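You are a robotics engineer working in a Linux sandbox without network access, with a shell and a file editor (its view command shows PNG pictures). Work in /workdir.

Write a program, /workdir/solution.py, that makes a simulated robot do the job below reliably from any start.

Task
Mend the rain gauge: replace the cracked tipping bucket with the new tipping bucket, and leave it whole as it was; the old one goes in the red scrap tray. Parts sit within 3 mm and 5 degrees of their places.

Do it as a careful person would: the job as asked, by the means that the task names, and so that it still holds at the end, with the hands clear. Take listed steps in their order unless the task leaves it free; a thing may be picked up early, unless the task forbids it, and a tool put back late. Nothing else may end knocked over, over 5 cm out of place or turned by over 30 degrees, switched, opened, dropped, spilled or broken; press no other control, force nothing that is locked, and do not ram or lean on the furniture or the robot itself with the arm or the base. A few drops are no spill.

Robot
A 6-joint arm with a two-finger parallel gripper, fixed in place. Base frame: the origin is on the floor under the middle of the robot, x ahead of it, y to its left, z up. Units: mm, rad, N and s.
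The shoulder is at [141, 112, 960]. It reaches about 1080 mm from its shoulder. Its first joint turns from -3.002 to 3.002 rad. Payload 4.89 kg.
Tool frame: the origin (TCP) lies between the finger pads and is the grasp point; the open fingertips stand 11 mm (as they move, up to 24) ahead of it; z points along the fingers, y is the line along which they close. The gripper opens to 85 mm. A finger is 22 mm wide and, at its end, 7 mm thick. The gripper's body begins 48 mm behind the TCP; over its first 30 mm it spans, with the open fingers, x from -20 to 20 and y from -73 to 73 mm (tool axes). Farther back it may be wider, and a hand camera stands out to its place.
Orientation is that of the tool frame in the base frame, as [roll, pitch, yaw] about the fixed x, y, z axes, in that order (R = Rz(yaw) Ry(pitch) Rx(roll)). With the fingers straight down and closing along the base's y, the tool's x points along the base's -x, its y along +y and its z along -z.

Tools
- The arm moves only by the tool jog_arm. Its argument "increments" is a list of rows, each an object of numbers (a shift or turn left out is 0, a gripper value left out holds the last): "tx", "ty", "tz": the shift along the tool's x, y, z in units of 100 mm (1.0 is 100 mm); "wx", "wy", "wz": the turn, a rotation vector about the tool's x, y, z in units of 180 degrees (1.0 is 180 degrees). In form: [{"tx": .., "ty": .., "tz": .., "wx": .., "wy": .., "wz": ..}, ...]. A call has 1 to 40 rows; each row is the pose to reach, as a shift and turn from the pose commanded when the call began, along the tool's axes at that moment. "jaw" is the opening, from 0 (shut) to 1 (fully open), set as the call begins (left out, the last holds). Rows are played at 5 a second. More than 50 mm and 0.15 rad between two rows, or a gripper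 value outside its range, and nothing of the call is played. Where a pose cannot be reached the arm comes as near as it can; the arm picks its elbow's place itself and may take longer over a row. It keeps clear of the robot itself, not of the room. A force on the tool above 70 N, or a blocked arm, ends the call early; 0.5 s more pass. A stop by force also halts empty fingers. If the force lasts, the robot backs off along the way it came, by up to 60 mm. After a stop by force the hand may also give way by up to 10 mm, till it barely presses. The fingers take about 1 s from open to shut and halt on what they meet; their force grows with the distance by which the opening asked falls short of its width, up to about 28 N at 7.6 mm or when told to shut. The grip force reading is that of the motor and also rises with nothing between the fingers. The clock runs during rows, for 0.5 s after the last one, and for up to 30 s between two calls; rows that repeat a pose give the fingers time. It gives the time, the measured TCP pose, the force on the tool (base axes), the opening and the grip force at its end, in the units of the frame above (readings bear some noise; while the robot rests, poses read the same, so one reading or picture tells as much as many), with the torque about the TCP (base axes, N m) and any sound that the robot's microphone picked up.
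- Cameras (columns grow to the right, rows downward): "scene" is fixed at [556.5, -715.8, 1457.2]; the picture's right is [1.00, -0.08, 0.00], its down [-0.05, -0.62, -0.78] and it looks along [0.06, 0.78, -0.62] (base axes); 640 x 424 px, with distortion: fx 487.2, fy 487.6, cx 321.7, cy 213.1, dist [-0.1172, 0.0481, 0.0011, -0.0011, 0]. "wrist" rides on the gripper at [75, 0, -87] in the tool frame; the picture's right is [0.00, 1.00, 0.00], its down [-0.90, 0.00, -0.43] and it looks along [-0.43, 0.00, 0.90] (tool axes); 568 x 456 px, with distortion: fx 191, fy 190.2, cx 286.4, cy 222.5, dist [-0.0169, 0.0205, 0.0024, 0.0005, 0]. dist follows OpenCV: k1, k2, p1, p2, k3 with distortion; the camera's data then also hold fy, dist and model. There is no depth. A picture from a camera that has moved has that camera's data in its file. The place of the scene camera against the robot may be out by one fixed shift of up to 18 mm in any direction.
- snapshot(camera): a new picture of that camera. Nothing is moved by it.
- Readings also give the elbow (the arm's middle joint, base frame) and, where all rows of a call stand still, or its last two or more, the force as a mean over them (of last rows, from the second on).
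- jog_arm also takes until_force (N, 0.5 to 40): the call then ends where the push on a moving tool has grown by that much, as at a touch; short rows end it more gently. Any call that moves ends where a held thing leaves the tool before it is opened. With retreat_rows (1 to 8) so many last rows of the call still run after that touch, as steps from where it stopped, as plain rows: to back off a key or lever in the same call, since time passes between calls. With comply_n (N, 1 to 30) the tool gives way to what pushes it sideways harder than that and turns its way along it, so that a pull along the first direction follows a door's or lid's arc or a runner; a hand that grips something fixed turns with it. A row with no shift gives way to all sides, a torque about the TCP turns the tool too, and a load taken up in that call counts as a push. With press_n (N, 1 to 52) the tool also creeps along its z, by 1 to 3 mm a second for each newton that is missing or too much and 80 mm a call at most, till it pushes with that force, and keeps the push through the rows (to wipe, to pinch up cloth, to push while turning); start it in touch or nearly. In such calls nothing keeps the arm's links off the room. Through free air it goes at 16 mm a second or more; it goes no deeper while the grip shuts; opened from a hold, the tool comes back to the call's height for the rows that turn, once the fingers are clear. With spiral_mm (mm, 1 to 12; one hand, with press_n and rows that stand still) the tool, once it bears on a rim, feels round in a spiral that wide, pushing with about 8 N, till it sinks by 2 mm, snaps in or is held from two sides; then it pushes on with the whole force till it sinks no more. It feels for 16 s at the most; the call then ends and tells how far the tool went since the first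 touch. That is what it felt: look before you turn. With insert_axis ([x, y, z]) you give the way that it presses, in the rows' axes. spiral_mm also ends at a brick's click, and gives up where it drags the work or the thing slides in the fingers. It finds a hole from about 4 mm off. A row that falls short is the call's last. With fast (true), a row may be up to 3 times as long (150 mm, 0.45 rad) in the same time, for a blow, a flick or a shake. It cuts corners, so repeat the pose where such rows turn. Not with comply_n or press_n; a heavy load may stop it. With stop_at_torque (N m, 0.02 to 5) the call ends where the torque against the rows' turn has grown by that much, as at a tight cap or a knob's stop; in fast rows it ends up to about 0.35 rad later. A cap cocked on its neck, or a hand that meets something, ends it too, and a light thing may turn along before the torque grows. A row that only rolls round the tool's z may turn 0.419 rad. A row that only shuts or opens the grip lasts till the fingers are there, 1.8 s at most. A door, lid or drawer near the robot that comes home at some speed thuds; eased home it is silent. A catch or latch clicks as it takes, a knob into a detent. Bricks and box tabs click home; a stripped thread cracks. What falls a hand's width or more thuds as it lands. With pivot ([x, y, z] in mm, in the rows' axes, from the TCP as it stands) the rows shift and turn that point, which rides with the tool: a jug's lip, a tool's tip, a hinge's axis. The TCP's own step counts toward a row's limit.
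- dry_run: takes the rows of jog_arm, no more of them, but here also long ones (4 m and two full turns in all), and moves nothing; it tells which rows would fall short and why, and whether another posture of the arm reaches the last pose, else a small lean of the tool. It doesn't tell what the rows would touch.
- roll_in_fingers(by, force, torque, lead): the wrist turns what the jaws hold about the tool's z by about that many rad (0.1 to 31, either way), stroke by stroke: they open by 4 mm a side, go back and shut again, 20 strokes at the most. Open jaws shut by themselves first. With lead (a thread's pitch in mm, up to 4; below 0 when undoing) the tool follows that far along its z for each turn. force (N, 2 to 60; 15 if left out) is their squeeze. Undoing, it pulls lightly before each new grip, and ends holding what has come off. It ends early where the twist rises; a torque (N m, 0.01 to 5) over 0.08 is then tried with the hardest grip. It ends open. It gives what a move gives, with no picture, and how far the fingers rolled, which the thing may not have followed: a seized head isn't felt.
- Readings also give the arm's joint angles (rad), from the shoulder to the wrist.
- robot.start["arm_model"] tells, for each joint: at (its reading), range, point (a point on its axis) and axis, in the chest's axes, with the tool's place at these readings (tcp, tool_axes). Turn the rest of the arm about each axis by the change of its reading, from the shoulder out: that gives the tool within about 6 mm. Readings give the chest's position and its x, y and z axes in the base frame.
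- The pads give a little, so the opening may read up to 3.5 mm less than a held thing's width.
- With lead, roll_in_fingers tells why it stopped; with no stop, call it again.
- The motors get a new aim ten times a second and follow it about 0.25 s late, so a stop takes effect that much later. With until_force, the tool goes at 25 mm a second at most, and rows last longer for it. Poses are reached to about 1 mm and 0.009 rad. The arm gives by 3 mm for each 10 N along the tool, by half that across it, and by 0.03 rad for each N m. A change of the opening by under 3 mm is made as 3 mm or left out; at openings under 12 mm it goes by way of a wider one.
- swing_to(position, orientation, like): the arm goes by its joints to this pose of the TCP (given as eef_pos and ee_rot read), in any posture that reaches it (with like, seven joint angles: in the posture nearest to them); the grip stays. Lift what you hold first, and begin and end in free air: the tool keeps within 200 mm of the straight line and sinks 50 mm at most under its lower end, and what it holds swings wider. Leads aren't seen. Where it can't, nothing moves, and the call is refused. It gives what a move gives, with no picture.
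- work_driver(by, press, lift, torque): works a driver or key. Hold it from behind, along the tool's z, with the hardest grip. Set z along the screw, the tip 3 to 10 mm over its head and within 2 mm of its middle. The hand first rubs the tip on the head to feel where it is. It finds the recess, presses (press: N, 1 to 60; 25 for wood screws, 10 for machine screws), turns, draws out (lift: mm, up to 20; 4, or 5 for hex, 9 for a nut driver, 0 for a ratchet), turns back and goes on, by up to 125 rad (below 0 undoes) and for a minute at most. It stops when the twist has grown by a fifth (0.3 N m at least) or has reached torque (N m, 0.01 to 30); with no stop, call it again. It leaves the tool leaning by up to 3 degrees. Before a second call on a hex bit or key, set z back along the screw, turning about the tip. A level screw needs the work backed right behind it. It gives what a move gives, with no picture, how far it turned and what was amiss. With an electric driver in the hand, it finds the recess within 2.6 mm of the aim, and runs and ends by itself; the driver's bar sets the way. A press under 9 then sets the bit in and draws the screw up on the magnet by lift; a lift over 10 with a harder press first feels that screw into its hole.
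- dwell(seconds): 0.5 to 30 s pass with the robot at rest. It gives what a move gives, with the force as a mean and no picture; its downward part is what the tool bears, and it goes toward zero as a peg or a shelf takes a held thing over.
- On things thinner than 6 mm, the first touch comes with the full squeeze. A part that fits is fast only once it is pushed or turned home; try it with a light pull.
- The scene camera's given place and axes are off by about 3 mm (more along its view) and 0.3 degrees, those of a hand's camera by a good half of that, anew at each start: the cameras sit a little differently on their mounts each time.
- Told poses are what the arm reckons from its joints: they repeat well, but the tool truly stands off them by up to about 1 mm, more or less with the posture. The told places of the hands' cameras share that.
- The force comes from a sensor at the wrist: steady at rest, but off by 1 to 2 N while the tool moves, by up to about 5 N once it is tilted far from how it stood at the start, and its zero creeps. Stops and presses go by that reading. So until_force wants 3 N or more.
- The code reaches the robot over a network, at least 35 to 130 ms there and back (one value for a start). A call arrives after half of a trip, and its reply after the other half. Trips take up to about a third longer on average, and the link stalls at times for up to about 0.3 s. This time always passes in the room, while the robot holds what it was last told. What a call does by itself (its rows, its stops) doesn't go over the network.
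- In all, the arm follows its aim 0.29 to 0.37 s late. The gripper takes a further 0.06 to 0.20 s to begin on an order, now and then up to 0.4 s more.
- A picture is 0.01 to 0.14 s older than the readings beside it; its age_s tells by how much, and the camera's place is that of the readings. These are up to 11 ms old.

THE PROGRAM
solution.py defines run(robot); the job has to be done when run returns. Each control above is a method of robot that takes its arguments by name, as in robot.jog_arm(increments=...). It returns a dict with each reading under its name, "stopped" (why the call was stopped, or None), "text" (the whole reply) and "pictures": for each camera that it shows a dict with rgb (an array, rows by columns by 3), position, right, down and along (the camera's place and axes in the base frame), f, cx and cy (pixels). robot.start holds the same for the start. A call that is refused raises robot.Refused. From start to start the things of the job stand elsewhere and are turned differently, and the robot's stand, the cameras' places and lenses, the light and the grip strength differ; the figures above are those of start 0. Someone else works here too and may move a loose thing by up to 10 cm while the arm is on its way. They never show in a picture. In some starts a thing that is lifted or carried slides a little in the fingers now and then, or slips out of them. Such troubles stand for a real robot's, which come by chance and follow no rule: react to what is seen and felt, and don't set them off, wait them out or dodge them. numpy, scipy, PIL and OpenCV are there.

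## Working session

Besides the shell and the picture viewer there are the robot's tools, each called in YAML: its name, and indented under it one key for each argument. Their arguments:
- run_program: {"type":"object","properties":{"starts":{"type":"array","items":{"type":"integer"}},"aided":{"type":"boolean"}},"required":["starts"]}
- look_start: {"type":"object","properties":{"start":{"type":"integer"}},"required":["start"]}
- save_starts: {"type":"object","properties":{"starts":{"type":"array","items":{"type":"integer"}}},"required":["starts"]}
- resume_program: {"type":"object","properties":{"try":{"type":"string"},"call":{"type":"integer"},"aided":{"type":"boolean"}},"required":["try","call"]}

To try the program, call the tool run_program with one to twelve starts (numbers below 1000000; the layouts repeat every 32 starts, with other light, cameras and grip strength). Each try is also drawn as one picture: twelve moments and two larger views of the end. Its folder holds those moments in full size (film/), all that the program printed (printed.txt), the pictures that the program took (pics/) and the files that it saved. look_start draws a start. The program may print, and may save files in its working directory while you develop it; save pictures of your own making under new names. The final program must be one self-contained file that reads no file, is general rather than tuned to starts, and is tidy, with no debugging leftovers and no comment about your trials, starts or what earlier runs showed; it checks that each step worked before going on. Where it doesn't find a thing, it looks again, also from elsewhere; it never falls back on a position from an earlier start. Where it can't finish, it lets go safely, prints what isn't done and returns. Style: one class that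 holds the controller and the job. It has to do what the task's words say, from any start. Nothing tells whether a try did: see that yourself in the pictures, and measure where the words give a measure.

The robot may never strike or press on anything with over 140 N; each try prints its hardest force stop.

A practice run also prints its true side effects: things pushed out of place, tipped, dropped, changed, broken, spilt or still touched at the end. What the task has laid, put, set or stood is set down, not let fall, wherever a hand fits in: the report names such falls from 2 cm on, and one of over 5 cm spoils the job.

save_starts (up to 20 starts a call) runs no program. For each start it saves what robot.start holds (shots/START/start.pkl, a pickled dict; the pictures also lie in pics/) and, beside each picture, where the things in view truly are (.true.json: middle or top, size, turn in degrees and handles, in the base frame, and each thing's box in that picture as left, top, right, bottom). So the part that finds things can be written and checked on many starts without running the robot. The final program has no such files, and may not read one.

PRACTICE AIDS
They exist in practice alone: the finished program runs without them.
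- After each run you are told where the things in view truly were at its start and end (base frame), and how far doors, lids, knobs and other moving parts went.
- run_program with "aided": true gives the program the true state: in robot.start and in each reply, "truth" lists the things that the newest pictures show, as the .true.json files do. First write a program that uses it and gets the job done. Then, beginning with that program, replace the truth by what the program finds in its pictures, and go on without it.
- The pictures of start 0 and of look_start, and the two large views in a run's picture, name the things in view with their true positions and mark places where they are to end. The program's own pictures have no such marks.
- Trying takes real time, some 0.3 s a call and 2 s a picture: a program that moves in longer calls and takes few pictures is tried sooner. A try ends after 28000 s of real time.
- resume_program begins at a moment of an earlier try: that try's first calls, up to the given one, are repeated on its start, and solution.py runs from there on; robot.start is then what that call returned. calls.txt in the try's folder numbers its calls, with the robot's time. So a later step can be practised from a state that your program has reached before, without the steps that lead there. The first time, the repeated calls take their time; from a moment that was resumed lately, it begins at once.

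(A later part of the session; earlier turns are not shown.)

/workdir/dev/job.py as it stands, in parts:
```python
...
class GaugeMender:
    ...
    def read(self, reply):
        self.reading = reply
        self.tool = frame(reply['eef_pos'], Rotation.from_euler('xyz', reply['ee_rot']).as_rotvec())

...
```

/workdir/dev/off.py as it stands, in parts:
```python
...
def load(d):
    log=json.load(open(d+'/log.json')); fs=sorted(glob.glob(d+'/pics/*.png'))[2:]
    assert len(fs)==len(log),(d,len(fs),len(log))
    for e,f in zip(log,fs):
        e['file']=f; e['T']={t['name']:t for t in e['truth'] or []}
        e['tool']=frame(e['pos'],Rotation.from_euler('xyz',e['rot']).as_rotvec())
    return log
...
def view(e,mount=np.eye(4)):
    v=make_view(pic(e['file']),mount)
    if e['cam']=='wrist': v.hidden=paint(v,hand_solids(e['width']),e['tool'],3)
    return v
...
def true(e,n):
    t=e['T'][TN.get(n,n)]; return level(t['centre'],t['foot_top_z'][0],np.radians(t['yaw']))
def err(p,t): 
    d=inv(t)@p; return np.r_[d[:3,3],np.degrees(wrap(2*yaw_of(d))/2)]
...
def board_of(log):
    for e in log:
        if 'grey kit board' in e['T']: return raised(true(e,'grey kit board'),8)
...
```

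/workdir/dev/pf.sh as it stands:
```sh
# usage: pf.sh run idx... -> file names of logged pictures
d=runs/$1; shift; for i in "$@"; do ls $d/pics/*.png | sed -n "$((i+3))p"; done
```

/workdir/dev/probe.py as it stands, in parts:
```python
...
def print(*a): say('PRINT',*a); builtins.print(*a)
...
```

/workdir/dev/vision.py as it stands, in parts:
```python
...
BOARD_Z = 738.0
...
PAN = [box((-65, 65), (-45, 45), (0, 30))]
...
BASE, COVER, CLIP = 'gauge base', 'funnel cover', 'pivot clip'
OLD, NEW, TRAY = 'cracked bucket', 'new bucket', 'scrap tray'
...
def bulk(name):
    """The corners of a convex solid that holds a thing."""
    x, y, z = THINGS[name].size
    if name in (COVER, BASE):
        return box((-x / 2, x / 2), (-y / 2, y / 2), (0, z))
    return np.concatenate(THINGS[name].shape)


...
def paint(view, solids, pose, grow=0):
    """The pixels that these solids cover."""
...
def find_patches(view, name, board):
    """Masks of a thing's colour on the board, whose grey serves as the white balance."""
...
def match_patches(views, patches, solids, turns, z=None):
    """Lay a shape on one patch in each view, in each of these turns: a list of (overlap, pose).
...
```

```bash
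cd /workdir && cat dev/job_v1.py | sed -n 95,471p
```

```text
            self.aim = frame(error * (1 if norm(error) > 3 else 0.3)) @ goal
        return False

    def set_jaws(self, opening):
        self.jog([self.aim] * 2, jaw=opening / 85)

    def at_height(self, pose, z):
        return raised(pose, z - pose[2, 3])

    def rise(self, z):
        """Lift the tool straight up to this height, unless it is there already."""
        if self.aim[2, 3] < z - 2:
            self.move(self.at_height(self.aim, z), 80 if self.held else 150)

    def descend(self, goal, speed=25.0):
        """Go down to a tool pose or to the first touch; tells how far above the pose it ended."""
        self.move(goal, speed, until_force=4)
        return self.tool[2, 3] - goal[2, 3]

    def gaps(self, points, name):
        """How far these points of the board's plane are from a thing."""
        local = (points - self.places[name][:2, 3]) @ level((0, 0), 0, yaw_of(self.places[name]))[:2, :2]
        return norm(np.maximum(abs(local) - np.array(THINGS[name].size[:2]) / 2, 0), axis=-1)

    def safe_height(self, goal):
        """The height at which the hand and its load pass over everything on the way to a pose."""
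        if not self.held:
            return CRUISE_Z
        hang = max(pose[2, 3] - apply(pose @ self.hold, bulk(self.held))[:, 2].min()
                   for pose in (self.aim, self.reachable(goal)))
        radius = np.hypot(*THINGS[self.held].size[:2]) / 2
        z = BOARD_Z + 35 + hang
        for name, pose in self.places.items():
            gap = self.gaps(np.linspace(self.aim[:2, 3], goal[:2, 3], 30), name).min()
            top = apply(pose, bulk(name))[:, 2].max()
            if name != self.held and gap < 130:
                z = max(z, top + 10 + (hang if gap < radius + 40 else 0))
        return z

    def travel(self, goal, z=0.0):
        """Cross over to above a tool pose, at a safe height and at least at z."""
        here, there = (complex(*pose[:2, 3] - self.axis) for pose in (self.aim, goal))
        if abs(np.angle(there) - np.angle(here)) > 1.2:
            halfway = np.exp((np.log(here) + np.log(there)) / 2)
            self.travel(frame((*self.axis + (halfway.real, halfway.imag) - self.aim[:2, 3], 0)) @ self.aim, z)
        z = max(z, self.safe_height(goal))
        self.rise(z)
        if self.held:
            z = max(z, self.aim[2, 3])
        self.move(self.reachable(self.at_height(goal, z)), 90 if self.held else 200)

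    # ------------------------------------------------------------ seeing

    def look(self):
        """A wrist picture, with the fingers masked."""
        view = make_view(self.robot.snapshot(camera='wrist')['pictures']['wrist'], self.mount)
        self.lenses.append(inv(self.tool) @ view.told)
        lens = np.mean(self.lenses, 0)
        view.tool = view.told @ inv(frame(lens[:3, 3], turn_of(lens)))
        view.hidden = paint(view, hand_solids(self.reading['width']), view.tool, 3)
        return view

    def spot(self, view, name):
        """The pose of a thing in a picture, or None."""
        thing, last = THINGS[name], self.places.get(name)
        view = SimpleNamespace(**vars(view))
        if self.held:
            view.hidden = view.hidden | paint(view, [bulk(self.held)], view.tool @ self.hold, 3)
        if name != COVER and COVER in self.places and self.held != COVER:
            view.hidden = view.hidden | paint(view, [bulk(COVER)], self.places[COVER], 2)
        if name in (COVER, BASE):
            yaws = yaw_of(last) + np.radians(np.arange(-45, 46, 3))
            guesses = [scan(view, name, last[2, 3], last[:2, 3], 130, yaws)[0]]
        else:
            heights = [BOARD_Z] + ([last[2, 3]] if last is not None and last[2, 3] > BOARD_Z + 1 else [])
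            matches = [match_patch(view, patch, thing.shape, frame((0, 0, z)))
                       for patch in find_patches(view, thing.colour, self.board) for z in heights]
            guesses = [pose for pose, overlap in sorted(matches, key=lambda match: -match[1]) if overlap > 0.6]
            if name == TRAY:
                return guesses[0] if guesses else None
        reaches = (1.5, 1.5, 1) if name == BASE else (6, 4, 3, 2, 1.5, 1.5)
        fits = [fit_shape([view], thing.shape, thing.colour, guess, (3, 3, 0, 0, 0, 0.1), reaches=reaches)
                for guess in guesses[:4] + ([] if last is None else [last])]
        best = max(fits, key=lambda fit: fit.support, default=None)
        return best.pose if best and best.support > 0.55 else None

    def note(self, view, name):
        """Enter the place of a thing if the picture shows it; tells whether it does."""
        pose, last = self.spot(view, name), self.places.get(name)
        if pose is None:
            return False
        if last is None:
            self.places[name] = self.facing(pose)
        else:
            pose = min(pose, pose @ HALF_TURN, key=lambda twin: apart(twin, last)[1])
            self.places[name] = pose if name in (COVER, BASE) or abs(self.roll(pose)) < 2 else pose @ HALF_TURN
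        return True

    def search(self, name):
        """Look for a thing from several places over the board."""
        last = self.places.get(name, self.aim)
        stations = [self.board @ frame((along, 0, 0), (0, 0, np.pi / 2)) for along in (-260, 0, 260)]
        stations.sort(key=lambda station: apart(station, last)[0])
        for turn, station in product((0, np.pi / 2, -np.pi / 2), stations):
            outward = station[:2, 3] - self.axis
            station = level(self.axis + outward * min(1, 850 / norm(outward)), 0, yaw_of(station) + turn)
            self.travel(self.facing(station) @ DOWN, CRUISE_Z + 80)
            if self.note(self.look(), name):
                return
        raise RuntimeError(f'the {name} is nowhere to be seen')

    def find(self, name):
        """Bring the hand over a thing and measure its pose."""
        for _ in range(5):
            guess = self.places[name]
            self.travel(guess @ DOWN)
            if not self.note(self.look(), name):
                self.search(name)
            elif np.less(apart(self.places[name], guess), (12, 0.2)).all():
                return self.places[name]
        raise RuntimeError(f'the {name} could not be pinned down')

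    def wide_views(self):
        """The first scene picture, then more pictures with the arm swung round step by step."""
        yield make_view(self.robot.start['pictures']['scene']), self.axis + (250, 0), 1000
        for azimuth in np.linspace(1.5, -1.5, 5) * np.copysign(1, self.aim[1, 3]):
            outward = np.array([np.cos(azimuth), np.sin(azimuth)])
            self.travel(level(self.axis + 520 * outward, 0, azimuth + np.pi / 2) @ DOWN, CRUISE_Z + 180)
            yield self.look(), self.axis + 700 * outward, 400
            yield make_view(self.robot.snapshot(camera='scene')['pictures']['scene']), self.axis + (250, 0), 1000

    def survey(self):
        """Find the gauge, the board, the tray and the new bucket."""
        self.places.clear()
        z = BOARD_Z + THINGS[COVER].home
        for wide, around, half in self.wide_views():
            guess, score = scan(wide, COVER, z, around, half, np.radians(np.arange(0, 180, 4)))
            outward = guess[:2, 3] - self.axis
            if score < 0.5 or not 400 < norm(outward) < 1000:
                continue
            self.places[COVER] = self.facing(guess)
            station = level(guess[:2, 3] - 170 * outward / norm(outward), 0, np.arctan2(*outward[::-1]) + np.pi)
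            self.travel(station @ DOWN, CRUISE_Z + 150)
            overview = self.look()
            if self.note(overview, COVER):
                break
        else:
            raise RuntimeError('the gauge is nowhere to be seen')
        gauge = self.places[COVER][:2, 3]
        wide.camera = frame((*(gauge - guess[:2, 3]), 0)) @ wide.camera
        self.board = find_board([wide, overview], gauge)
        missing = [name for name in (TRAY, NEW) if not self.note(overview, name)]
        self.calibrate(overview)
        for name in missing:
            self.search(name)

    def calibrate(self, overview):
        """Measure the gauge's pose and the camera's true mount from several views of the mouth."""
        views, cover = [overview], self.places[COVER]
        for turn in (np.copysign(np.pi / 2, self.roll(cover)), 0):
            self.travel(cover @ frame(turn=(0, 0, turn)) @ DOWN, CRUISE_Z + 10)
            views.append(self.look())
        for close in (False, True):
            if close:
                self.descend(self.reachable(raised(cover, THINGS[COVER].grip + 10) @ DOWN))
                views.append(self.look())
            fit = fit_shape(views, MOUTH, DARK, cover, (5, 5, 0, 0, 0, 0.05), (2.5,) * 3 + (0.003,) * 3,
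                            (8, 6, 4, 3, 2, 1.5, 1.5))
            if fit.support < 0.7:
                raise RuntimeError('the views of the gauge disagree')
            cover, self.mount = fit.pose, self.mount @ fit.mount
            for view in views:
                view.camera = view.told @ self.mount
        self.places[COVER] = cover
        self.places[BASE] = self.at_height(cover, BOARD_Z)
        for name in (CLIP, OLD):
            self.places[name] = self.seat(name)

    def seat(self, name):
        return raised(self.places[BASE], THINGS[name].home)

    def check_hold(self):
        """Measure how the held part sits in the fingers, where it may have slid or swung."""
        view, thing = self.look(), THINGS[self.held]
        pinch = frame((0, 0, 0.68 * thing.size[2]))
        shape = [apply(inv(pinch), solid) for solid in thing.shape]
        best = None
        for slide, swing in product((0, -4, -8, -12, 4), (0, 0.15, -0.15)):
            guess = view.tool @ self.hold @ pinch @ frame((0, 0, slide), (0, swing, 0))
            fit = fit_shape([view], shape, thing.colour, guess, (1, 0.4, 3, 0.002, 0.05, 0.004))
            if best is None or fit.support > max(best.support + 0.1, 0.8):
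                best = fit
            if best.support > 0.85:
                break
        if best.support > 0.7:
            self.hold = inv(view.tool) @ best.pose @ inv(pinch)

    # ------------------------------------------------------------ handling

    def pick(self, name):
        """Take a part from wherever it is and draw it up."""
        thing, pose = THINGS[name], self.find(name)
        self.set_jaws(thing.opening)
        if self.descend(self.reachable(raised(pose, thing.grip) @ DOWN)) > 2.5:
            raise RuntimeError(f'the way to the {name} is blocked')
        if not self.note(self.look(), name) or not np.less(apart(self.places[name], pose), (4, 0.1)).all():
            raise RuntimeError(f'the {name} is no longer where it was')
        self.set_jaws(0)
        if abs(self.reading['width'] - thing.size[1]) > 3.5:
            self.set_jaws(thing.opening)
            raise RuntimeError(f'the fingers missed the {name}')
        hold = inv(self.tool) @ self.places[name]
        self.held, self.hold = name, frame(hold[:3, 3] * (1, 0, 1), turn_of(hold @ DOWN) * (0, 1, 0)) @ DOWN
        self.move(raised(self.aim, 14), 20)
        self.check_hold()

    def let_go(self):
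        """Open the fingers round the part and draw the hand up."""
        name, self.held = self.held, None
        pose = self.tool @ self.hold
        self.places[name] = level(pose[:2, 3], self.places[name][2, 3], yaw_of(pose))
        self.set_jaws(THINGS[name].opening)
        self.move(raised(self.aim, 30), 60)
        self.move(self.reachable(level(self.aim[:2, 3], CRUISE_Z, yaw_of(self.aim)) @ DOWN), 150)

    def put_down(self, place):
        """Set the held part down at a pose, by touch, and see that it stands there."""
        name = self.held
        self.travel(place @ inv(self.hold))
        goal = self.reachable(place @ inv(self.hold))
        goal = raised(goal, place[2, 3] - apply(goal @ self.hold, bulk(name))[:, 2].min())
        if self.descend(raised(goal, 10)) > 2 or self.descend(raised(goal, -12), 10) > 22:
            raise RuntimeError(f'something is in the way of the {name}')
        self.places[name] = place
        self.let_go()
        if not self.note(self.look(), name):
            raise RuntimeError(f'the {name} does not stand where it was put')

    def free_place(self, name):
        """A clear place on the board for a part and the fingers round it, near to the hand."""
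        thing = THINGS[name]
        centres = np.array(list(product(np.arange(-380, 381, 10), np.arange(-150, 151, 10), [0])), float)
        ticks = np.linspace(-0.5, 0.5, 5)
        patch = box(ticks * max(thing.size[0], 30), ticks * max(thing.size[1], thing.opening - 10), [0])
        choices = []
        for yaw in (0, np.pi / 2):
            local = centres[:, None] + apply(frame(turn=(0, 0, yaw)), patch)
            points, middles = apply(self.board, local)[..., :2], apply(self.board, centres)[:, :2]
            gap = np.min([self.gaps(points, other).min(1) for other in self.places if other != name], 0)
            cost = norm(middles - self.aim[:2, 3], axis=1) - 10 * np.minimum(gap, 75)
            usable = (abs(local[..., :2]) < BOARD_SIZE / 2 - 30).all((1, 2))
            usable &= abs(norm(middles - self.axis, axis=1) - 640) < 220
            best = np.where(usable, cost, np.inf).argmin()
            choices.append((cost[best], level(middles[best], BOARD_Z, yaw_of(self.board) + yaw)))
        return self.facing(min(choices, key=lambda choice: choice[0])[1])

    def align(self, pose):
        """Bring the held part to a pose more closely than a single move does."""
        goal = self.reachable(pose @ inv(self.hold))
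        for _ in range(5):
            self.jog([raised(goal, 5) @ frame(turn=(0.02, 0.02, 0)), goal, goal], until_force=6)
            miss = (pose - self.tool @ self.hold)[:3, 3] * (1, 1, 0)
            if norm(miss) < 0.4:
                break
            if norm(miss) > 1:
                goal = frame(miss) @ goal
            else:
                # The first joint is too coarse for so small a step, so the wrist makes it.
                x, y, _ = miss @ goal[:3, :3] / (WRIST + self.hold[2, 3])
                goal = goal @ frame((0, 0, -WRIST), (-y, x, 0)) @ frame((0, 0, WRIST))

    def press_home(self, home_z, rest):
        """Push the held part down in small steps until it snaps in; tells whether it did."""
        while 'snap' not in self.reading['text']:
            push = self.reading['contact_force'] - rest
            gap = self.tool[2, 3] - home_z
            if push[2] > (50 if gap < 3 else 12) or gap < -10:
                return False
            self.jog([frame((*push[:2] * 0.08, -2)) @ self.aim] * 3)
        return True

    def install(self):
        """Put the held part into its seat in the gauge."""
        name, thing = self.held, THINGS[self.held]
        self.sight_base()
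        self.travel(self.seat(name) @ inv(self.hold))
        for offset in ((0, 0), (0, 0), (0, 1), (0, -1), (1.5, 0), (-1.5, 0)):
            self.check_hold()
            hover = raised(self.seat(name) @ frame((*offset, 0)), thing.hover)
            if self.descend(self.reachable(hover @ inv(self.hold))) > 2:
                self.move(raised(self.aim, 10), 40)
                continue
            self.check_hold()
            self.align(hover)
            rest = np.array(self.reading['contact_force'])
            home_z = (self.seat(name) @ inv(self.hold))[2, 3]
            gap = self.descend(self.at_height(self.aim, home_z), 10)
            done = gap < 3.5 if name == NEW else self.press_home(home_z, rest)
            self.jog([frame(self.tool[:3, 3] - self.aim[:3, 3]) @ self.aim] * 2)
            if done:
                break
            self.move(self.at_height(self.aim, home_z + thing.hover + 5), 20)
        else:
            raise RuntimeError(f'the {name} does not go into its seat')
        self.places[name] = self.seat(name)
        self.let_go()
        fit = fit_shape([self.look()], thing.shape, thing.colour, self.seat(name), (1, 1, 3, 0.02, 0.1, 0.03))
        if fit.support < 0.55 or apart(fit.pose, self.seat(name))[0] > 2.5:
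            raise RuntimeError(f'the {name} does not sit in its place')

    def sight_base(self):
        """Check from beside the gauge, where the load hides nothing, that it stands as it did."""
        base = self.places[BASE]
        stations = [base @ frame((0, side, 0)) for side in (-110, 110)]
        for station in sorted(stations, key=lambda station: apart(station, self.aim)[0]):
            self.travel(station @ DOWN)
            if self.note(self.look(), BASE):
                if np.less(apart(self.places[BASE], base), (1.2, 0.02)).all():
                    self.places[BASE] = base
                return

    def recover(self):
        """Get the hand empty, upright and clear of things."""
        if self.held:
            self.put_down(self.free_place(self.held))
        self.rise(CRUISE_Z)

    # ------------------------------------------------------------ the job

    def take_off(self, name):
        self.pick(name)
        self.put_down(self.free_place(name))

    def scrap_old(self):
        self.pick(OLD)
        tray = self.find(TRAY)
        inward = (self.axis - tray[:2, 3]) @ tray[:2, :2]
        shift = inward / norm(inward) * np.clip(norm(inward) - 890, 0, 15)
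        self.put_down(tray @ frame((*shift, 4)))
        if self.gaps(self.places[OLD][:2, 3], TRAY) > 0:
            raise RuntimeError(f'the {OLD} is not in the tray')

    def put_in(self, name):
        self.pick(name)
        self.install()

    def attempt(self, step, *arguments):
        """Do a step, again after any trouble; tells whether it was done."""
        for retry in range(6):
            try:
                if retry:
                    self.recover()
                step(*arguments)
                return True
            except (RuntimeError, self.robot.Refused) as trouble:
                print(f'Trouble: {trouble}.')
        return False

    def run(self):
        steps = [('find the gauge and the kit', self.survey),
                 (f'take off the {COVER}', self.take_off, COVER),
                 (f'take off the {CLIP}', self.take_off, CLIP),
                 (f'put the {OLD} in the tray', self.scrap_old),
                 (f'put in the {NEW}', self.put_in, NEW),
                 (f'put back the {CLIP}', self.put_in, CLIP),
                 (f'put back the {COVER}', self.put_in, COVER)]
        while steps and self.attempt(*steps[0][1:]):
            steps.pop(0)
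        if steps:
            self.attempt(self.recover)
            print('Not done: ' + '; '.join(step[0] for step in steps) + '.')
        else:
            print('The rain gauge is mended.')


def run(robot):
    GaugeMender(robot).run()
```

```bash
cd /workdir && grep -v '  fit' runs/019_start54/trace.txt | cut -c1-230 | head -70; ls runs/019_start54 runs/019_start54/film
```

```text
survey
  #1 t=16.9 <250.6,495.1,1019.5 y-111.1 t0.2v> e=[-0.28 -0.27 -0.5 ] F=[0.2, -0.3, -0.1] w=85.3 g=0.0  
  #2 pic 0
  SPOT funnel cover <304.1,657.4,754.4 y-103.0 t0.0> TRUE [305.0, 656.0, 794.0] z[754.0, 834.0] y-103.0 t0
  calibrate view
    #3 t=22.3 <304.2,657.6,880.3 y167.0 t0.0v> e=[0.1  0.16 0.3 ] F=[-0.2, -0.1, -0.2] w=85.3 g=0.1  
    #4 pic 1
    #5 t=26.4 <304.1,657.6,880.5 y-103.0 t0.1v> e=[0.   0.16 0.5 ] F=[0.0, 0.3, -0.6] w=85.3 g=0.1  
    #6 pic 2
    #7 t=30.4 <305.0,656.6,822.8 y-103.1 t0.1v> e=[-0.14 -0.04  0.4 ] F=[-0.1, 0.1, 0.3] w=85.3 g=0.0  
    GAP 0.4
    #8 pic 3
  MOUNT [-1.19 -0.32 -3.63] [2.19 0.36 1.48] <305.1,656.6,754.4 y-103.1 t0.0> TRUE [305.0, 656.0, 794.0] z[754.0, 834.0] y-103.0 t0 board <400.1,677.4,738.0 y90.0 t0.0>
  SPOT scrap tray None TRUE [505.0, 600.0, 753.0] z[738.0, 768.0] y-62.0 t0
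  search scrap tray
    #9 t=32.8 <304.7,656.5,950.5 y-103.1 t0.1v> e=[-0.4  -0.13  0.5 ] F=[0.1, -0.3, -0.7] w=85.3 g=0.1  
    #10 t=33.8 <304.7,656.6,950.4 y-103.1 t0.1v> e=[-0.4  -0.03  0.4 ] F=[0.2, -0.3, -0.6] w=85.3 g=0.1  
    #11 t=34.9 <304.7,656.6,950.4 y-103.1 t0.1v> e=[-0.4  -0.03  0.4 ] F=[-0.1, 0.2, -0.6] w=85.3 g=0.1  
    #12 pic 4
    SPOT scrap tray <507.1,602.2,738.0 y120.0 t0.0> TRUE [505.0, 600.0, 753.0] z[738.0, 768.0] y-62.0 t0
  SPOT new bucket <253.0,452.2,738.0 y33.2 t0.0> TRUE [253.0, 451.0, 749.0] z[738.0, 761.0] y-146.0 t0
take_off funnel cover
  pick funnel cover
    find funnel cover
      #13 t=36.8 <305.1,656.9,870.2 y-103.1 t0.1v> e=[0.01 0.3  0.2 ] F=[-0.1, 0.2, 0.1] w=85.3 g=0.1  
      #14 pic 5
      SPOT funnel cover <305.3,656.7,754.4 y-103.1 t0.0> TRUE [305.0, 656.0, 794.0] z[754.0, 834.0] y-103.0 t0
    #15 t=38.6 <305.0,656.9,869.3 y-103.1 t0.1v> e=[-0.09  0.21 -0.76] F=[0.2, 0.2, -0.4] w=74.4 g=0.1  
    #16 t=42.5 <305.5,656.7,812.3 y-103.1 t0.1v> e=[ 0.24  0.   -0.1 ] F=[-0.3, 0.6, 0.1] w=74.4 g=0.0  
    GAP -0.1
    #17 pic 6
    SPOT funnel cover <305.2,657.0,754.4 y-103.0 t0.0> TRUE [305.0, 656.0, 794.0] z[754.0, 834.0] y-103.0 t0
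    grip funnel cover 54
      #18 t=44.7 <305.2,656.8,812.6 y-103.1 t0.2v> e=[-0.13  0.1   0.23] F=[-0.4, 0.5, 0.3] w=54.1 g=41.8  
      #19 t=46.5 <305.2,656.6,826.3 y-103.1 t0.2v> e=[-0.13 -0.1  -0.07] F=[0.0, -0.5, -1.4] w=54.1 g=41.4  ['heard: pop']
    #20 pic 7
    HOLD funnel cover [-0.26 -0.04 58.72] [ 0.   -0.07 -0.05] <305.1,657.0,767.6 y-103.0 t0.3> TRUE [305.0, 656.0, 808.0] z[768.0, 848.0] y-103.0 t0
  put_down <400.1,422.4,738.0 y-118.1 t0.0>
    #21 t=48.4 <305.2,656.7,870.3 y-103.1 t0.2v> e=[-0.13  0.   -0.1 ] F=[-0.4, 0.1, -1.1] w=54.1 g=42.0  
    #22 t=52.8 <398.9,424.8,871.7 y-117.4 t1.6v> e=[-1.08  2.5   1.3 ] F=[-3.8, 6.7, 1.1] w=54.1 g=42.5  
    #23 t=53.8 <399.1,424.6,871.2 y-117.3 t1.7v> e=[-0.88  2.3  58.48] F=[-0.5, -0.1, -1.1] w=54.1 g=42.0 STOP 
    GAP 58.5 foot [202.91 143.33  58.11]
PRINT Trouble: something is in the way of the funnel cover.
recover
  put_down <475.1,377.4,738.0 y-118.1 t0.0>
    #24 t=56.3 <474.2,379.6,870.6 y-116.8 t2.5v> e=[-0.78  2.3  -0.63] F=[-5.7, 3.8, 0.1] w=54.1 g=41.7  
    #25 t=57.4 <474.2,379.5,870.1 y-116.9 t2.8v> e=[-0.78  2.2  57.38] F=[-2.7, 2.3, -0.4] w=54.1 g=42.2 STOP 
    GAP 57.4 foot [229.21 225.68  57.05]
PRINT Trouble: something is in the way of the funnel cover.
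recover
  put_down <370.1,347.4,738.0 y-178.2 t0.0>
    #26 t=60.8 <374.5,347.1,871.9 y-176.4 t1.8v> e=[ 4.58 -0.37  1.79] F=[5.8, 2.7, 2.6] w=54.1 g=42.3  
    #27 t=61.8 <374.4,347.2,871.9 y-176.3 t1.7v> e=[ 4.48 -0.27 59.18] F=[3.0, 2.9, -2.6] w=54.1 g=42.1 STOP 
    GAP 59.2 foot [283.99 137.93  58.81]
PRINT Trouble: something is in the way of the funnel cover.
recover
  put_down <385.1,512.4,738.0 y-148.2 t0.0>
    #28 t=65.3 <381.2,509.4,875.9 y-148.1 t0.5v> e=[-3.73 -2.98  4.  ] F=[2.2, -7.3, -1.7] w=54.1 g=41.7  
    #29 t=66.7 <381.9,510.3,872.5 y-148.2 t0.5v> e=[-3.03 -2.08 59.78] F=[1.7, -1.8, -1.8] w=54.1 g=41.6 STOP 
    GAP 59.8 foot [124.47 108.16  59.38]
PRINT Trouble: something is in the way of the funnel cover.
recover
  put_down <475.1,752.4,738.0 y-163.3 t0.0>
    #30 t=71.6 <469.5,753.3,878.5 y-162.3 t1.0v> e=[-5.41  0.87  6.08] F=[-2.3, -6.8, -0.4] w=54.1 g=41.6  
    #31 t=73.1 <469.8,753.9,870.3 y-162.1 t0.9v> e=[-5.11  1.47 57.58] F=[-2.1, -3.3, -2.0] w=54.1 g=42.4 STOP 
    GAP 57.6 foot [-132.02  137.79   57.18]
PRINT Trouble: something is in the way of the funnel cover.
recover
  put_down <340.1,812.4,738.0 y166.7 t0.0>
    #32 t=76.2 <342.3,812.3,873.4 y167.5 t1.6v> e=[ 2.37 -0.22  3.13] F=[5.1, -2.3, -0.4] w=54.1 g=42.1  
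runs/019_start54:
calls.txt
film
film.png
log.json
pics
printed.txt
solution.py
trace.txt

runs/019_start54/film:
00_0s.png
01_22s.png
02_30s.png
03_42s.png
04_54s.png
05_61s.png
06_73s.png
07_80s.png
08_92s.png
09_104s.png
10_110s.png
11_123s.png
```

```bash
cd /workdir && diff <(sed -n '/^def find_patches/,$p' dev/vision_v1.py) /dev/null | cut -c3- 
```

```text
45d0
def find_patches(view, colour, board):
    """Masks of the patches of this colour on the board, whose grey serves as the white balance."""
    pixels = np.stack(np.meshgrid(*map(np.arange, view.hidden.shape[::-1])), -1)
    beyond = (abs(apply(inv(board), ground(view, pixels, BOARD_Z))[..., :2]) - BOARD_SIZE / 2).max(2)
    bare = (beyond < -20) & ~view.hidden
    if not bare.any():
        return []
    rgb = cv2.GaussianBlur(view.rgb, (0, 0), 0.7) * 128 / np.median(view.rgb[bare], axis=0)
    if colour == DARK:
        masks = [(rgb.max(2) < limit) & (beyond < 0) for limit in (60, 90)]
    else:
        tinted = rgb @ colour / (rgb.mean(2) + 15) > {RED: 0.5, BLUE: 0.2, YELLOW: 0.3}[colour]
        masks = [tinted & (beyond < (-5 if colour == YELLOW else 40))]
    patches = []
    for mask in masks:
        mask = cv2.morphologyEx(np.uint8(mask & ~view.hidden), cv2.MORPH_CLOSE, np.ones((3, 3), np.uint8))
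        for contour in cv2.findContours(mask, cv2.RETR_EXTERNAL, cv2.CHAIN_APPROX_NONE)[0]:
            in_picture = contour.min() > 0 and (contour < np.array(mask.shape[::-1]) - 1).all()
            if in_picture and cv2.contourArea(contour) > 60:
                patches.append(cv2.drawContours(np.zeros_like(mask), [contour], 0, 1, -1) > 0)
    return patches


def match_patch(view, patch, solids, rest):
    """The pose in which a shape that rests like this covers a patch best, and the overlap."""
    def middle(mask):
        moments = cv2.moments(np.uint8(mask))
        return ground(view, np.array([moments['m10'], moments['m01']]) / moments['m00'], height)[:2]

    height = apply(rest, np.concatenate(solids))[:, 2].mean()
    target = middle(patch)
    best = (None, 0)
    for yaw in np.radians(np.arange(0, 180, 10)):
        xy = target
        for _ in range(3):
            pose = level(xy, 0, yaw) @ rest
            whole = paint(view, solids, pose)
            shown = whole & ~view.hidden
            if not 0.3 < shown.sum() / patch.sum() < 4:
                break
            xy = xy + target - middle(shown)
        overlap = (shown & patch).sum() / max((shown | patch).sum(), 0.7 * whole.sum())
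        if overlap > best[1]:
            best = (pose, overlap)
    return best
```

View /workdir/runs/019_start54/film.png

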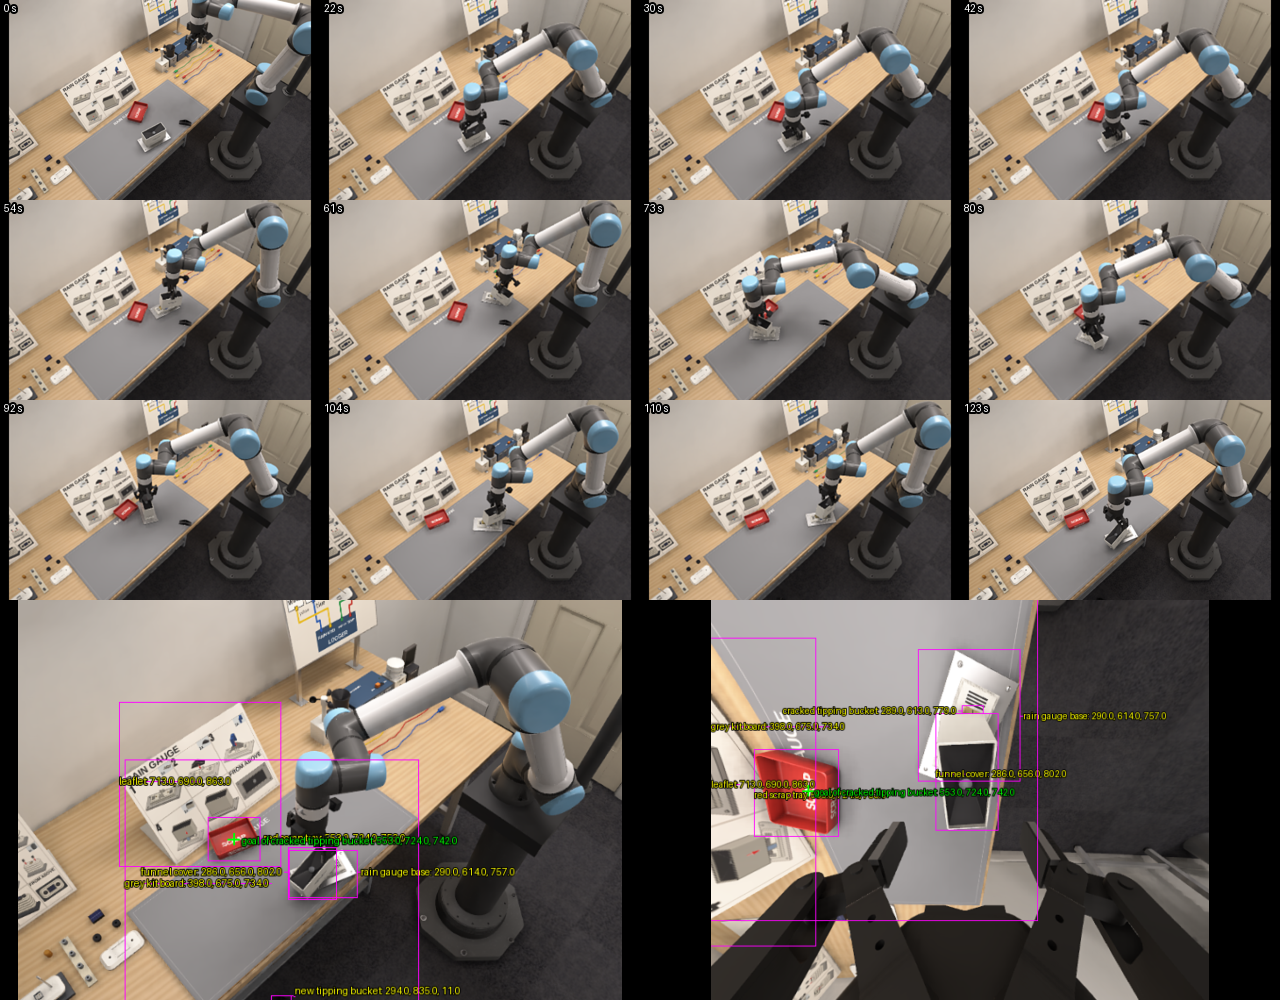

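```bash
cd /workdir && cat dev/mont.py; python3 -c "
from PIL import Image
import glob
fs=sorted(glob.glob('runs/019_start54/film/*'))
print(Image.open(fs[0]).size)
"; cat runs/019_start54/printed.txt; sed -n 15,30p runs/019_start54/calls.txt | cut -c1-400; python3 - <<'E'
import json
L=json.load(open('/workdir/runs/019_start54/log.json'))
for i,e in enumerate(L[5:10],5):
    print(i,e['tag'],e['pos'])
    for t in e['truth']:
        if t['name'] in('rain gauge base','funnel cover','pivot clip','cracked tipping bucket'): print('   ',{k:v for k,v in t.items() if k not in('box',)})
E
```

```text
import sys,cv2,numpy as np
# usage: mont.py out cols scale x0,y0,x1,y1|all files...
out,cols,sc,box=sys.argv[1],int(sys.argv[2]),float(sys.argv[3]),sys.argv[4]
g=1.0
fs=sys.argv[5:]
if fs[0].startswith('g='): g=float(fs[0][2:]); fs=fs[1:]
ims=[]
for f in fs:
    im=cv2.imread(f)
    if box!='all':
        x0,y0,x1,y1=map(int,box.split(',')); im=im[y0:y1,x0:x1]
    im=(255*(im/255.)**g).astype(np.uint8)
    im=cv2.resize(im,None,fx=sc,fy=sc,interpolation=cv2.INTER_CUBIC if sc>=1 else cv2.INTER_AREA)
    p=f.split('/'); cv2.putText(im,(p[1] if len(p)>2 else '')[-9:]+' '+p[-1][:-4],(3,14),0,0.45,(0,255,255),1); ims.append(im)
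h=max(i.shape[0] for i in ims); w=max(i.shape[1] for i in ims)
ims=[cv2.copyMakeBorder(i,0,h-i.shape[0],0,w-i.shape[1],0) for i in ims]
while len(ims)%cols: ims.append(ims[0]*0)
cv2.imwrite(out,np.vstack([np.hstack(ims[i:i+cols]) for i in range(0,len(ims),cols)]))
(640, 400)
Trouble: something is in the way of the funnel cover.
Trouble: something is in the way of the funnel cover.
Trouble: something is in the way of the funnel cover.
Trouble: something is in the way of the funnel cover.
Trouble: something is in the way of the funnel cover.
Trouble: something is in the way of the funnel cover.
Trouble: something is in the way of the funnel cover.
Trouble: something is in the way of the funnel cover.
Trouble: something is in the way of the funnel cover.
Trouble: something is in the way of the funnel cover.
Trouble: something is in the way of the funnel cover.
Trouble: something is in the way of the funnel cover.
Trouble: something is in the way of the funnel cover.
Trouble: something is in the way of the funnel cover.
Not done: take off the funnel cover; take off the pivot clip; put the cracked bucket in the tray; put in the new bucket and the pivot clip; put back the funnel cover.
15 38.6 s jog_arm
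16 42.5 s jog_arm
17 42.5 s snapshot
18 44.7 s jog_arm
19 46.5 s jog_arm
20 46.6 s snapshot
21 48.4 s jog_arm
22 52.8 s jog_arm
23 53.8 s jog_arm
24 56.3 s jog_arm
25 57.4 s jog_arm
26 60.8 s jog_arm
27 61.8 s jog_arm
28 65.3 s jog_arm
29 66.7 s jog_arm
30 71.6 s jog_arm
5 14 [305.1, 656.9, 870.2]
    {'name': 'rain gauge base', 'centre': [305.0, 656.0, 757.0], 'size': [170.0, 90.0, 38.0], 'yaw': -103.0, 'tilt': 0, 'foot_top_z': [738.0, 776.0]}
    {'name': 'funnel cover', 'centre': [305.0, 656.0, 794.0], 'size': [124.0, 54.0, 80.0], 'yaw': -103.0, 'tilt': 0, 'foot_top_z': [754.0, 834.0]}
6 17 [305.5, 656.7, 812.3]
    {'name': 'rain gauge base', 'centre': [305.0, 656.0, 757.0], 'size': [170.0, 90.0, 38.0], 'yaw': -103.0, 'tilt': 0, 'foot_top_z': [738.0, 776.0]}
    {'name': 'funnel cover', 'centre': [305.0, 656.0, 794.0], 'size': [124.0, 54.0, 80.0], 'yaw': -103.0, 'tilt': 0, 'foot_top_z': [754.0, 834.0]}
7 20 [305.2, 656.6, 826.3]
    {'name': 'rain gauge base', 'centre': [305.0, 656.0, 757.0], 'size': [170.0, 90.0, 38.0], 'yaw': -103.0, 'tilt': 0, 'foot_top_z': [738.0, 776.0]}
    {'name': 'funnel cover', 'centre': [305.0, 656.0, 808.0], 'size': [124.0, 54.0, 80.0], 'yaw': -103.0, 'tilt': 0, 'foot_top_z': [768.0, 848.0]}
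```

```bash
cd /workdir && python3 dev/mont.py /tmp/m.png 3 2.2 200,120,420,330 g=0.8 runs/019_start54/film/0[4-9]* ; grep -v '  fit' runs/019_start54/trace.txt | cut -c1-230 | tail -32
```

```text
    #43 t=100.3 <312.3,571.4,872.6 y-102.6 t2.0v> e=[ 2.28 -0.88  1.74] F=[5.9, 0.7, -1.7] w=54.1 g=42.3  
    #44 t=101.5 <312.5,571.5,871.8 y-102.4 t2.0v> e=[ 2.48 -0.78 59.08] F=[3.7, -0.6, -0.4] w=54.1 g=42.4 STOP 
    GAP 59.1 foot [78.91 26.37 58.72]
PRINT Trouble: something is in the way of the funnel cover.
recover
  put_down <310.1,482.4,738.0 y-103.6 t0.0>
    #45 t=104.0 <309.3,484.5,870.9 y-102.3 t3.3v> e=[-0.72  2.22 -0.9 ] F=[-0.1, 6.2, 0.5] w=54.1 g=41.8  
    #46 t=105.1 <309.7,484.4,870.1 y-101.9 t3.7v> e=[-0.32  2.12 57.38] F=[0.8, -0.2, -1.1] w=54.1 g=42.8 STOP 
    GAP 57.4 foot [162.95  41.87  57.12]
PRINT Trouble: something is in the way of the funnel cover.
recover
  put_down <295.1,392.4,738.0 y-88.6 t0.0>
    #47 t=107.7 <297.3,395.7,866.8 y-87.0 t4.9v> e=[ 2.23  3.44 -3.33] F=[0.8, 5.2, 1.5] w=54.1 g=42.5  ['heard: thud']
    #48 t=108.7 <297.4,395.5,867.1 y-86.7 t5.0v> e=[ 2.33  3.24 54.38] F=[0.8, 3.4, -1.6] w=54.1 g=42.1 STOP 
    GAP 54.4 foot [251.1   49.45  54.23]
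PRINT Trouble: something is in the way of the funnel cover.
recover
  put_down <295.1,662.4,738.0 y-88.7 t0.0>
    #49 t=110.0 <297.4,395.1,870.3 y-86.9 t4.4v> e=[ 0.1  -0.6  -0.02] F=[0.1, 5.7, -2.1] w=54.1 g=41.6  
    #50 t=114.6 <288.7,657.8,885.2 y-87.3 t3.1v> e=[-6.37 -4.46 14.88] F=[0.3, -5.3, -2.5] w=54.1 g=41.8  
    #51 t=115.7 <289.1,658.2,884.1 y-87.6 t2.9v> e=[-5.97 -4.06 71.38] F=[-0.4, -3.7, -2.1] w=54.1 g=42.0 STOP 
    GAP 71.4 foot [ -0.78 -17.45  71.07]
PRINT Trouble: something is in the way of the funnel cover.
give_up
  #52 t=117.1 <288.8,658.6,880.1 y-87.4 t3.0v> e=[ -0.01   0.73 142.1 ] F=[0.1, -2.9, -1.6] w=54.1 g=42.5 STOP 
  GAP 142.1 foot [ -1.1  -18.03  67.07]
  let_go 738.0
    #53 t=118.6 <288.8,660.3,880.2 y-87.4 t3.4v> e=[-0.01  2.43  0.12] F=[-0.1, 0.4, 0.0] w=64.0 g=0.1  
    #54 t=120.5 <289.3,657.7,919.8 y-87.4 t3.4v> e=[ 0.49 -0.17 -0.28] F=[-0.2, -0.4, -1.0] w=64.0 g=0.0  
    #55 t=121.5 <289.2,657.7,919.7 y-87.4 t3.4v> e=[ 0.25 -0.12 -0.3 ] F=[-0.2, -0.3, -1.1] w=64.0 g=0.1  
    #56 t=122.9 <289.3,657.6,919.7 y-87.5 t3.7v> e=[ 0.35 -0.22 -0.3 ] F=[-0.1, -0.4, -0.8] w=85.3 g=0.1  
PRINT Not done: take off the funnel cover; take off the pivot clip; put the cracked bucket in the tray; put in the new bucket and the pivot clip; put back the funnel cover.
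```

View /tmp/m.png

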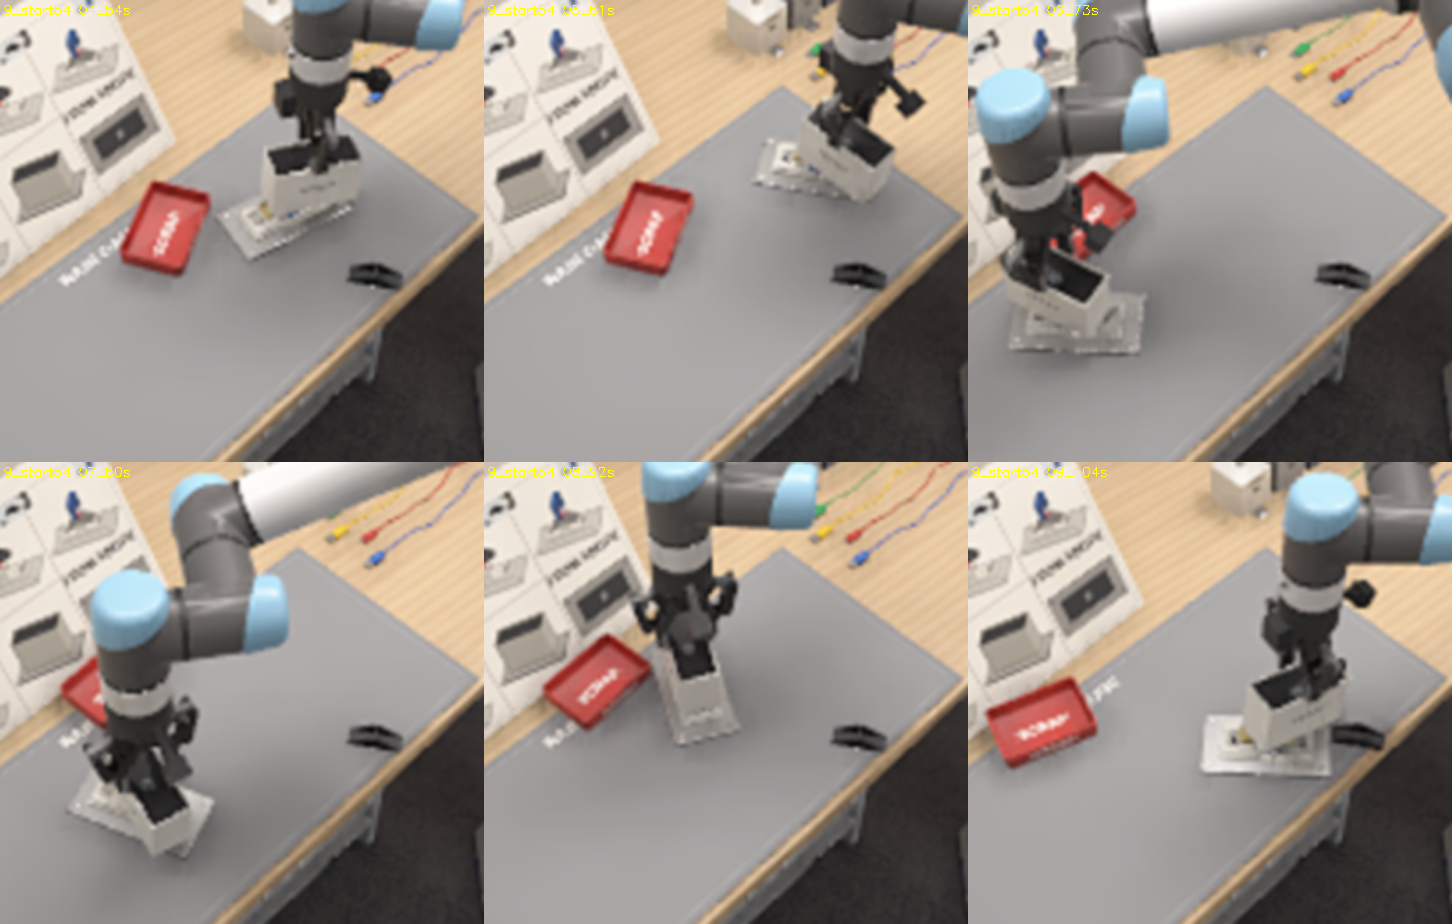

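```bash
cd /workdir
cat > /tmp/t1.py <<'E'
from off import *
import re
for s in (51,54,49,46):
    d=f'runs/019_start{s}'; log=load(d); txt=open(d+'/trace.txt').read()
    board=board_of(log); e=log[0]; v=view(e)
    T=true(e,TRAY); 
    for hide in (0,1):
        if hide: v.hidden|=paint(v,[bulk(COVER)],true(e,COVER),2)
        ps=find_patches(v,TRAY,board)
        turns=np.outer(np.radians(np.arange(0,180,6)),(0,0,1))
        for p in ps:
            m=match_patches([v],[p],PAN,turns,BOARD_Z)
            print(s,hide,p.sum(),paint(v,PAN,T).sum(),[(round(o,2),err(q,T)) for o,q in m[:1]])
E
PYTHONPATH=$PYTHONPATH:dev python3 /tmp/t1.py; python3 dev/mont.py /tmp/m.png 2 1.2 all $(for s in 51 54 49 46; do sh dev/pf.sh 019_start$s 0; done)
```

```text
54 0 160 2589 []
54 0 701 2589 [(np.float64(0.4), array([ 30.96,   8.87,   0.  , -88.  ]))]
54 1 160 2589 []
54 1 701 2589 [(np.float64(0.4), array([ 30.96,   8.87,   0.  , -88.  ]))]
49 0 3832 4168 [(np.float64(0.92), array([-0.97,  0.93,  0.  ,  3.  ]))]
49 1 3835 4168 [(np.float64(0.93), array([-0.93,  0.96,  0.  ,  3.  ]))]
46 0 4280 4772 [(np.float64(0.9), array([-1.85,  2.31,  0.  ,  0.  ]))]
46 1 4280 4772 [(np.float64(0.9), array([-1.85,  2.31,  0.  ,  0.  ]))]
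```

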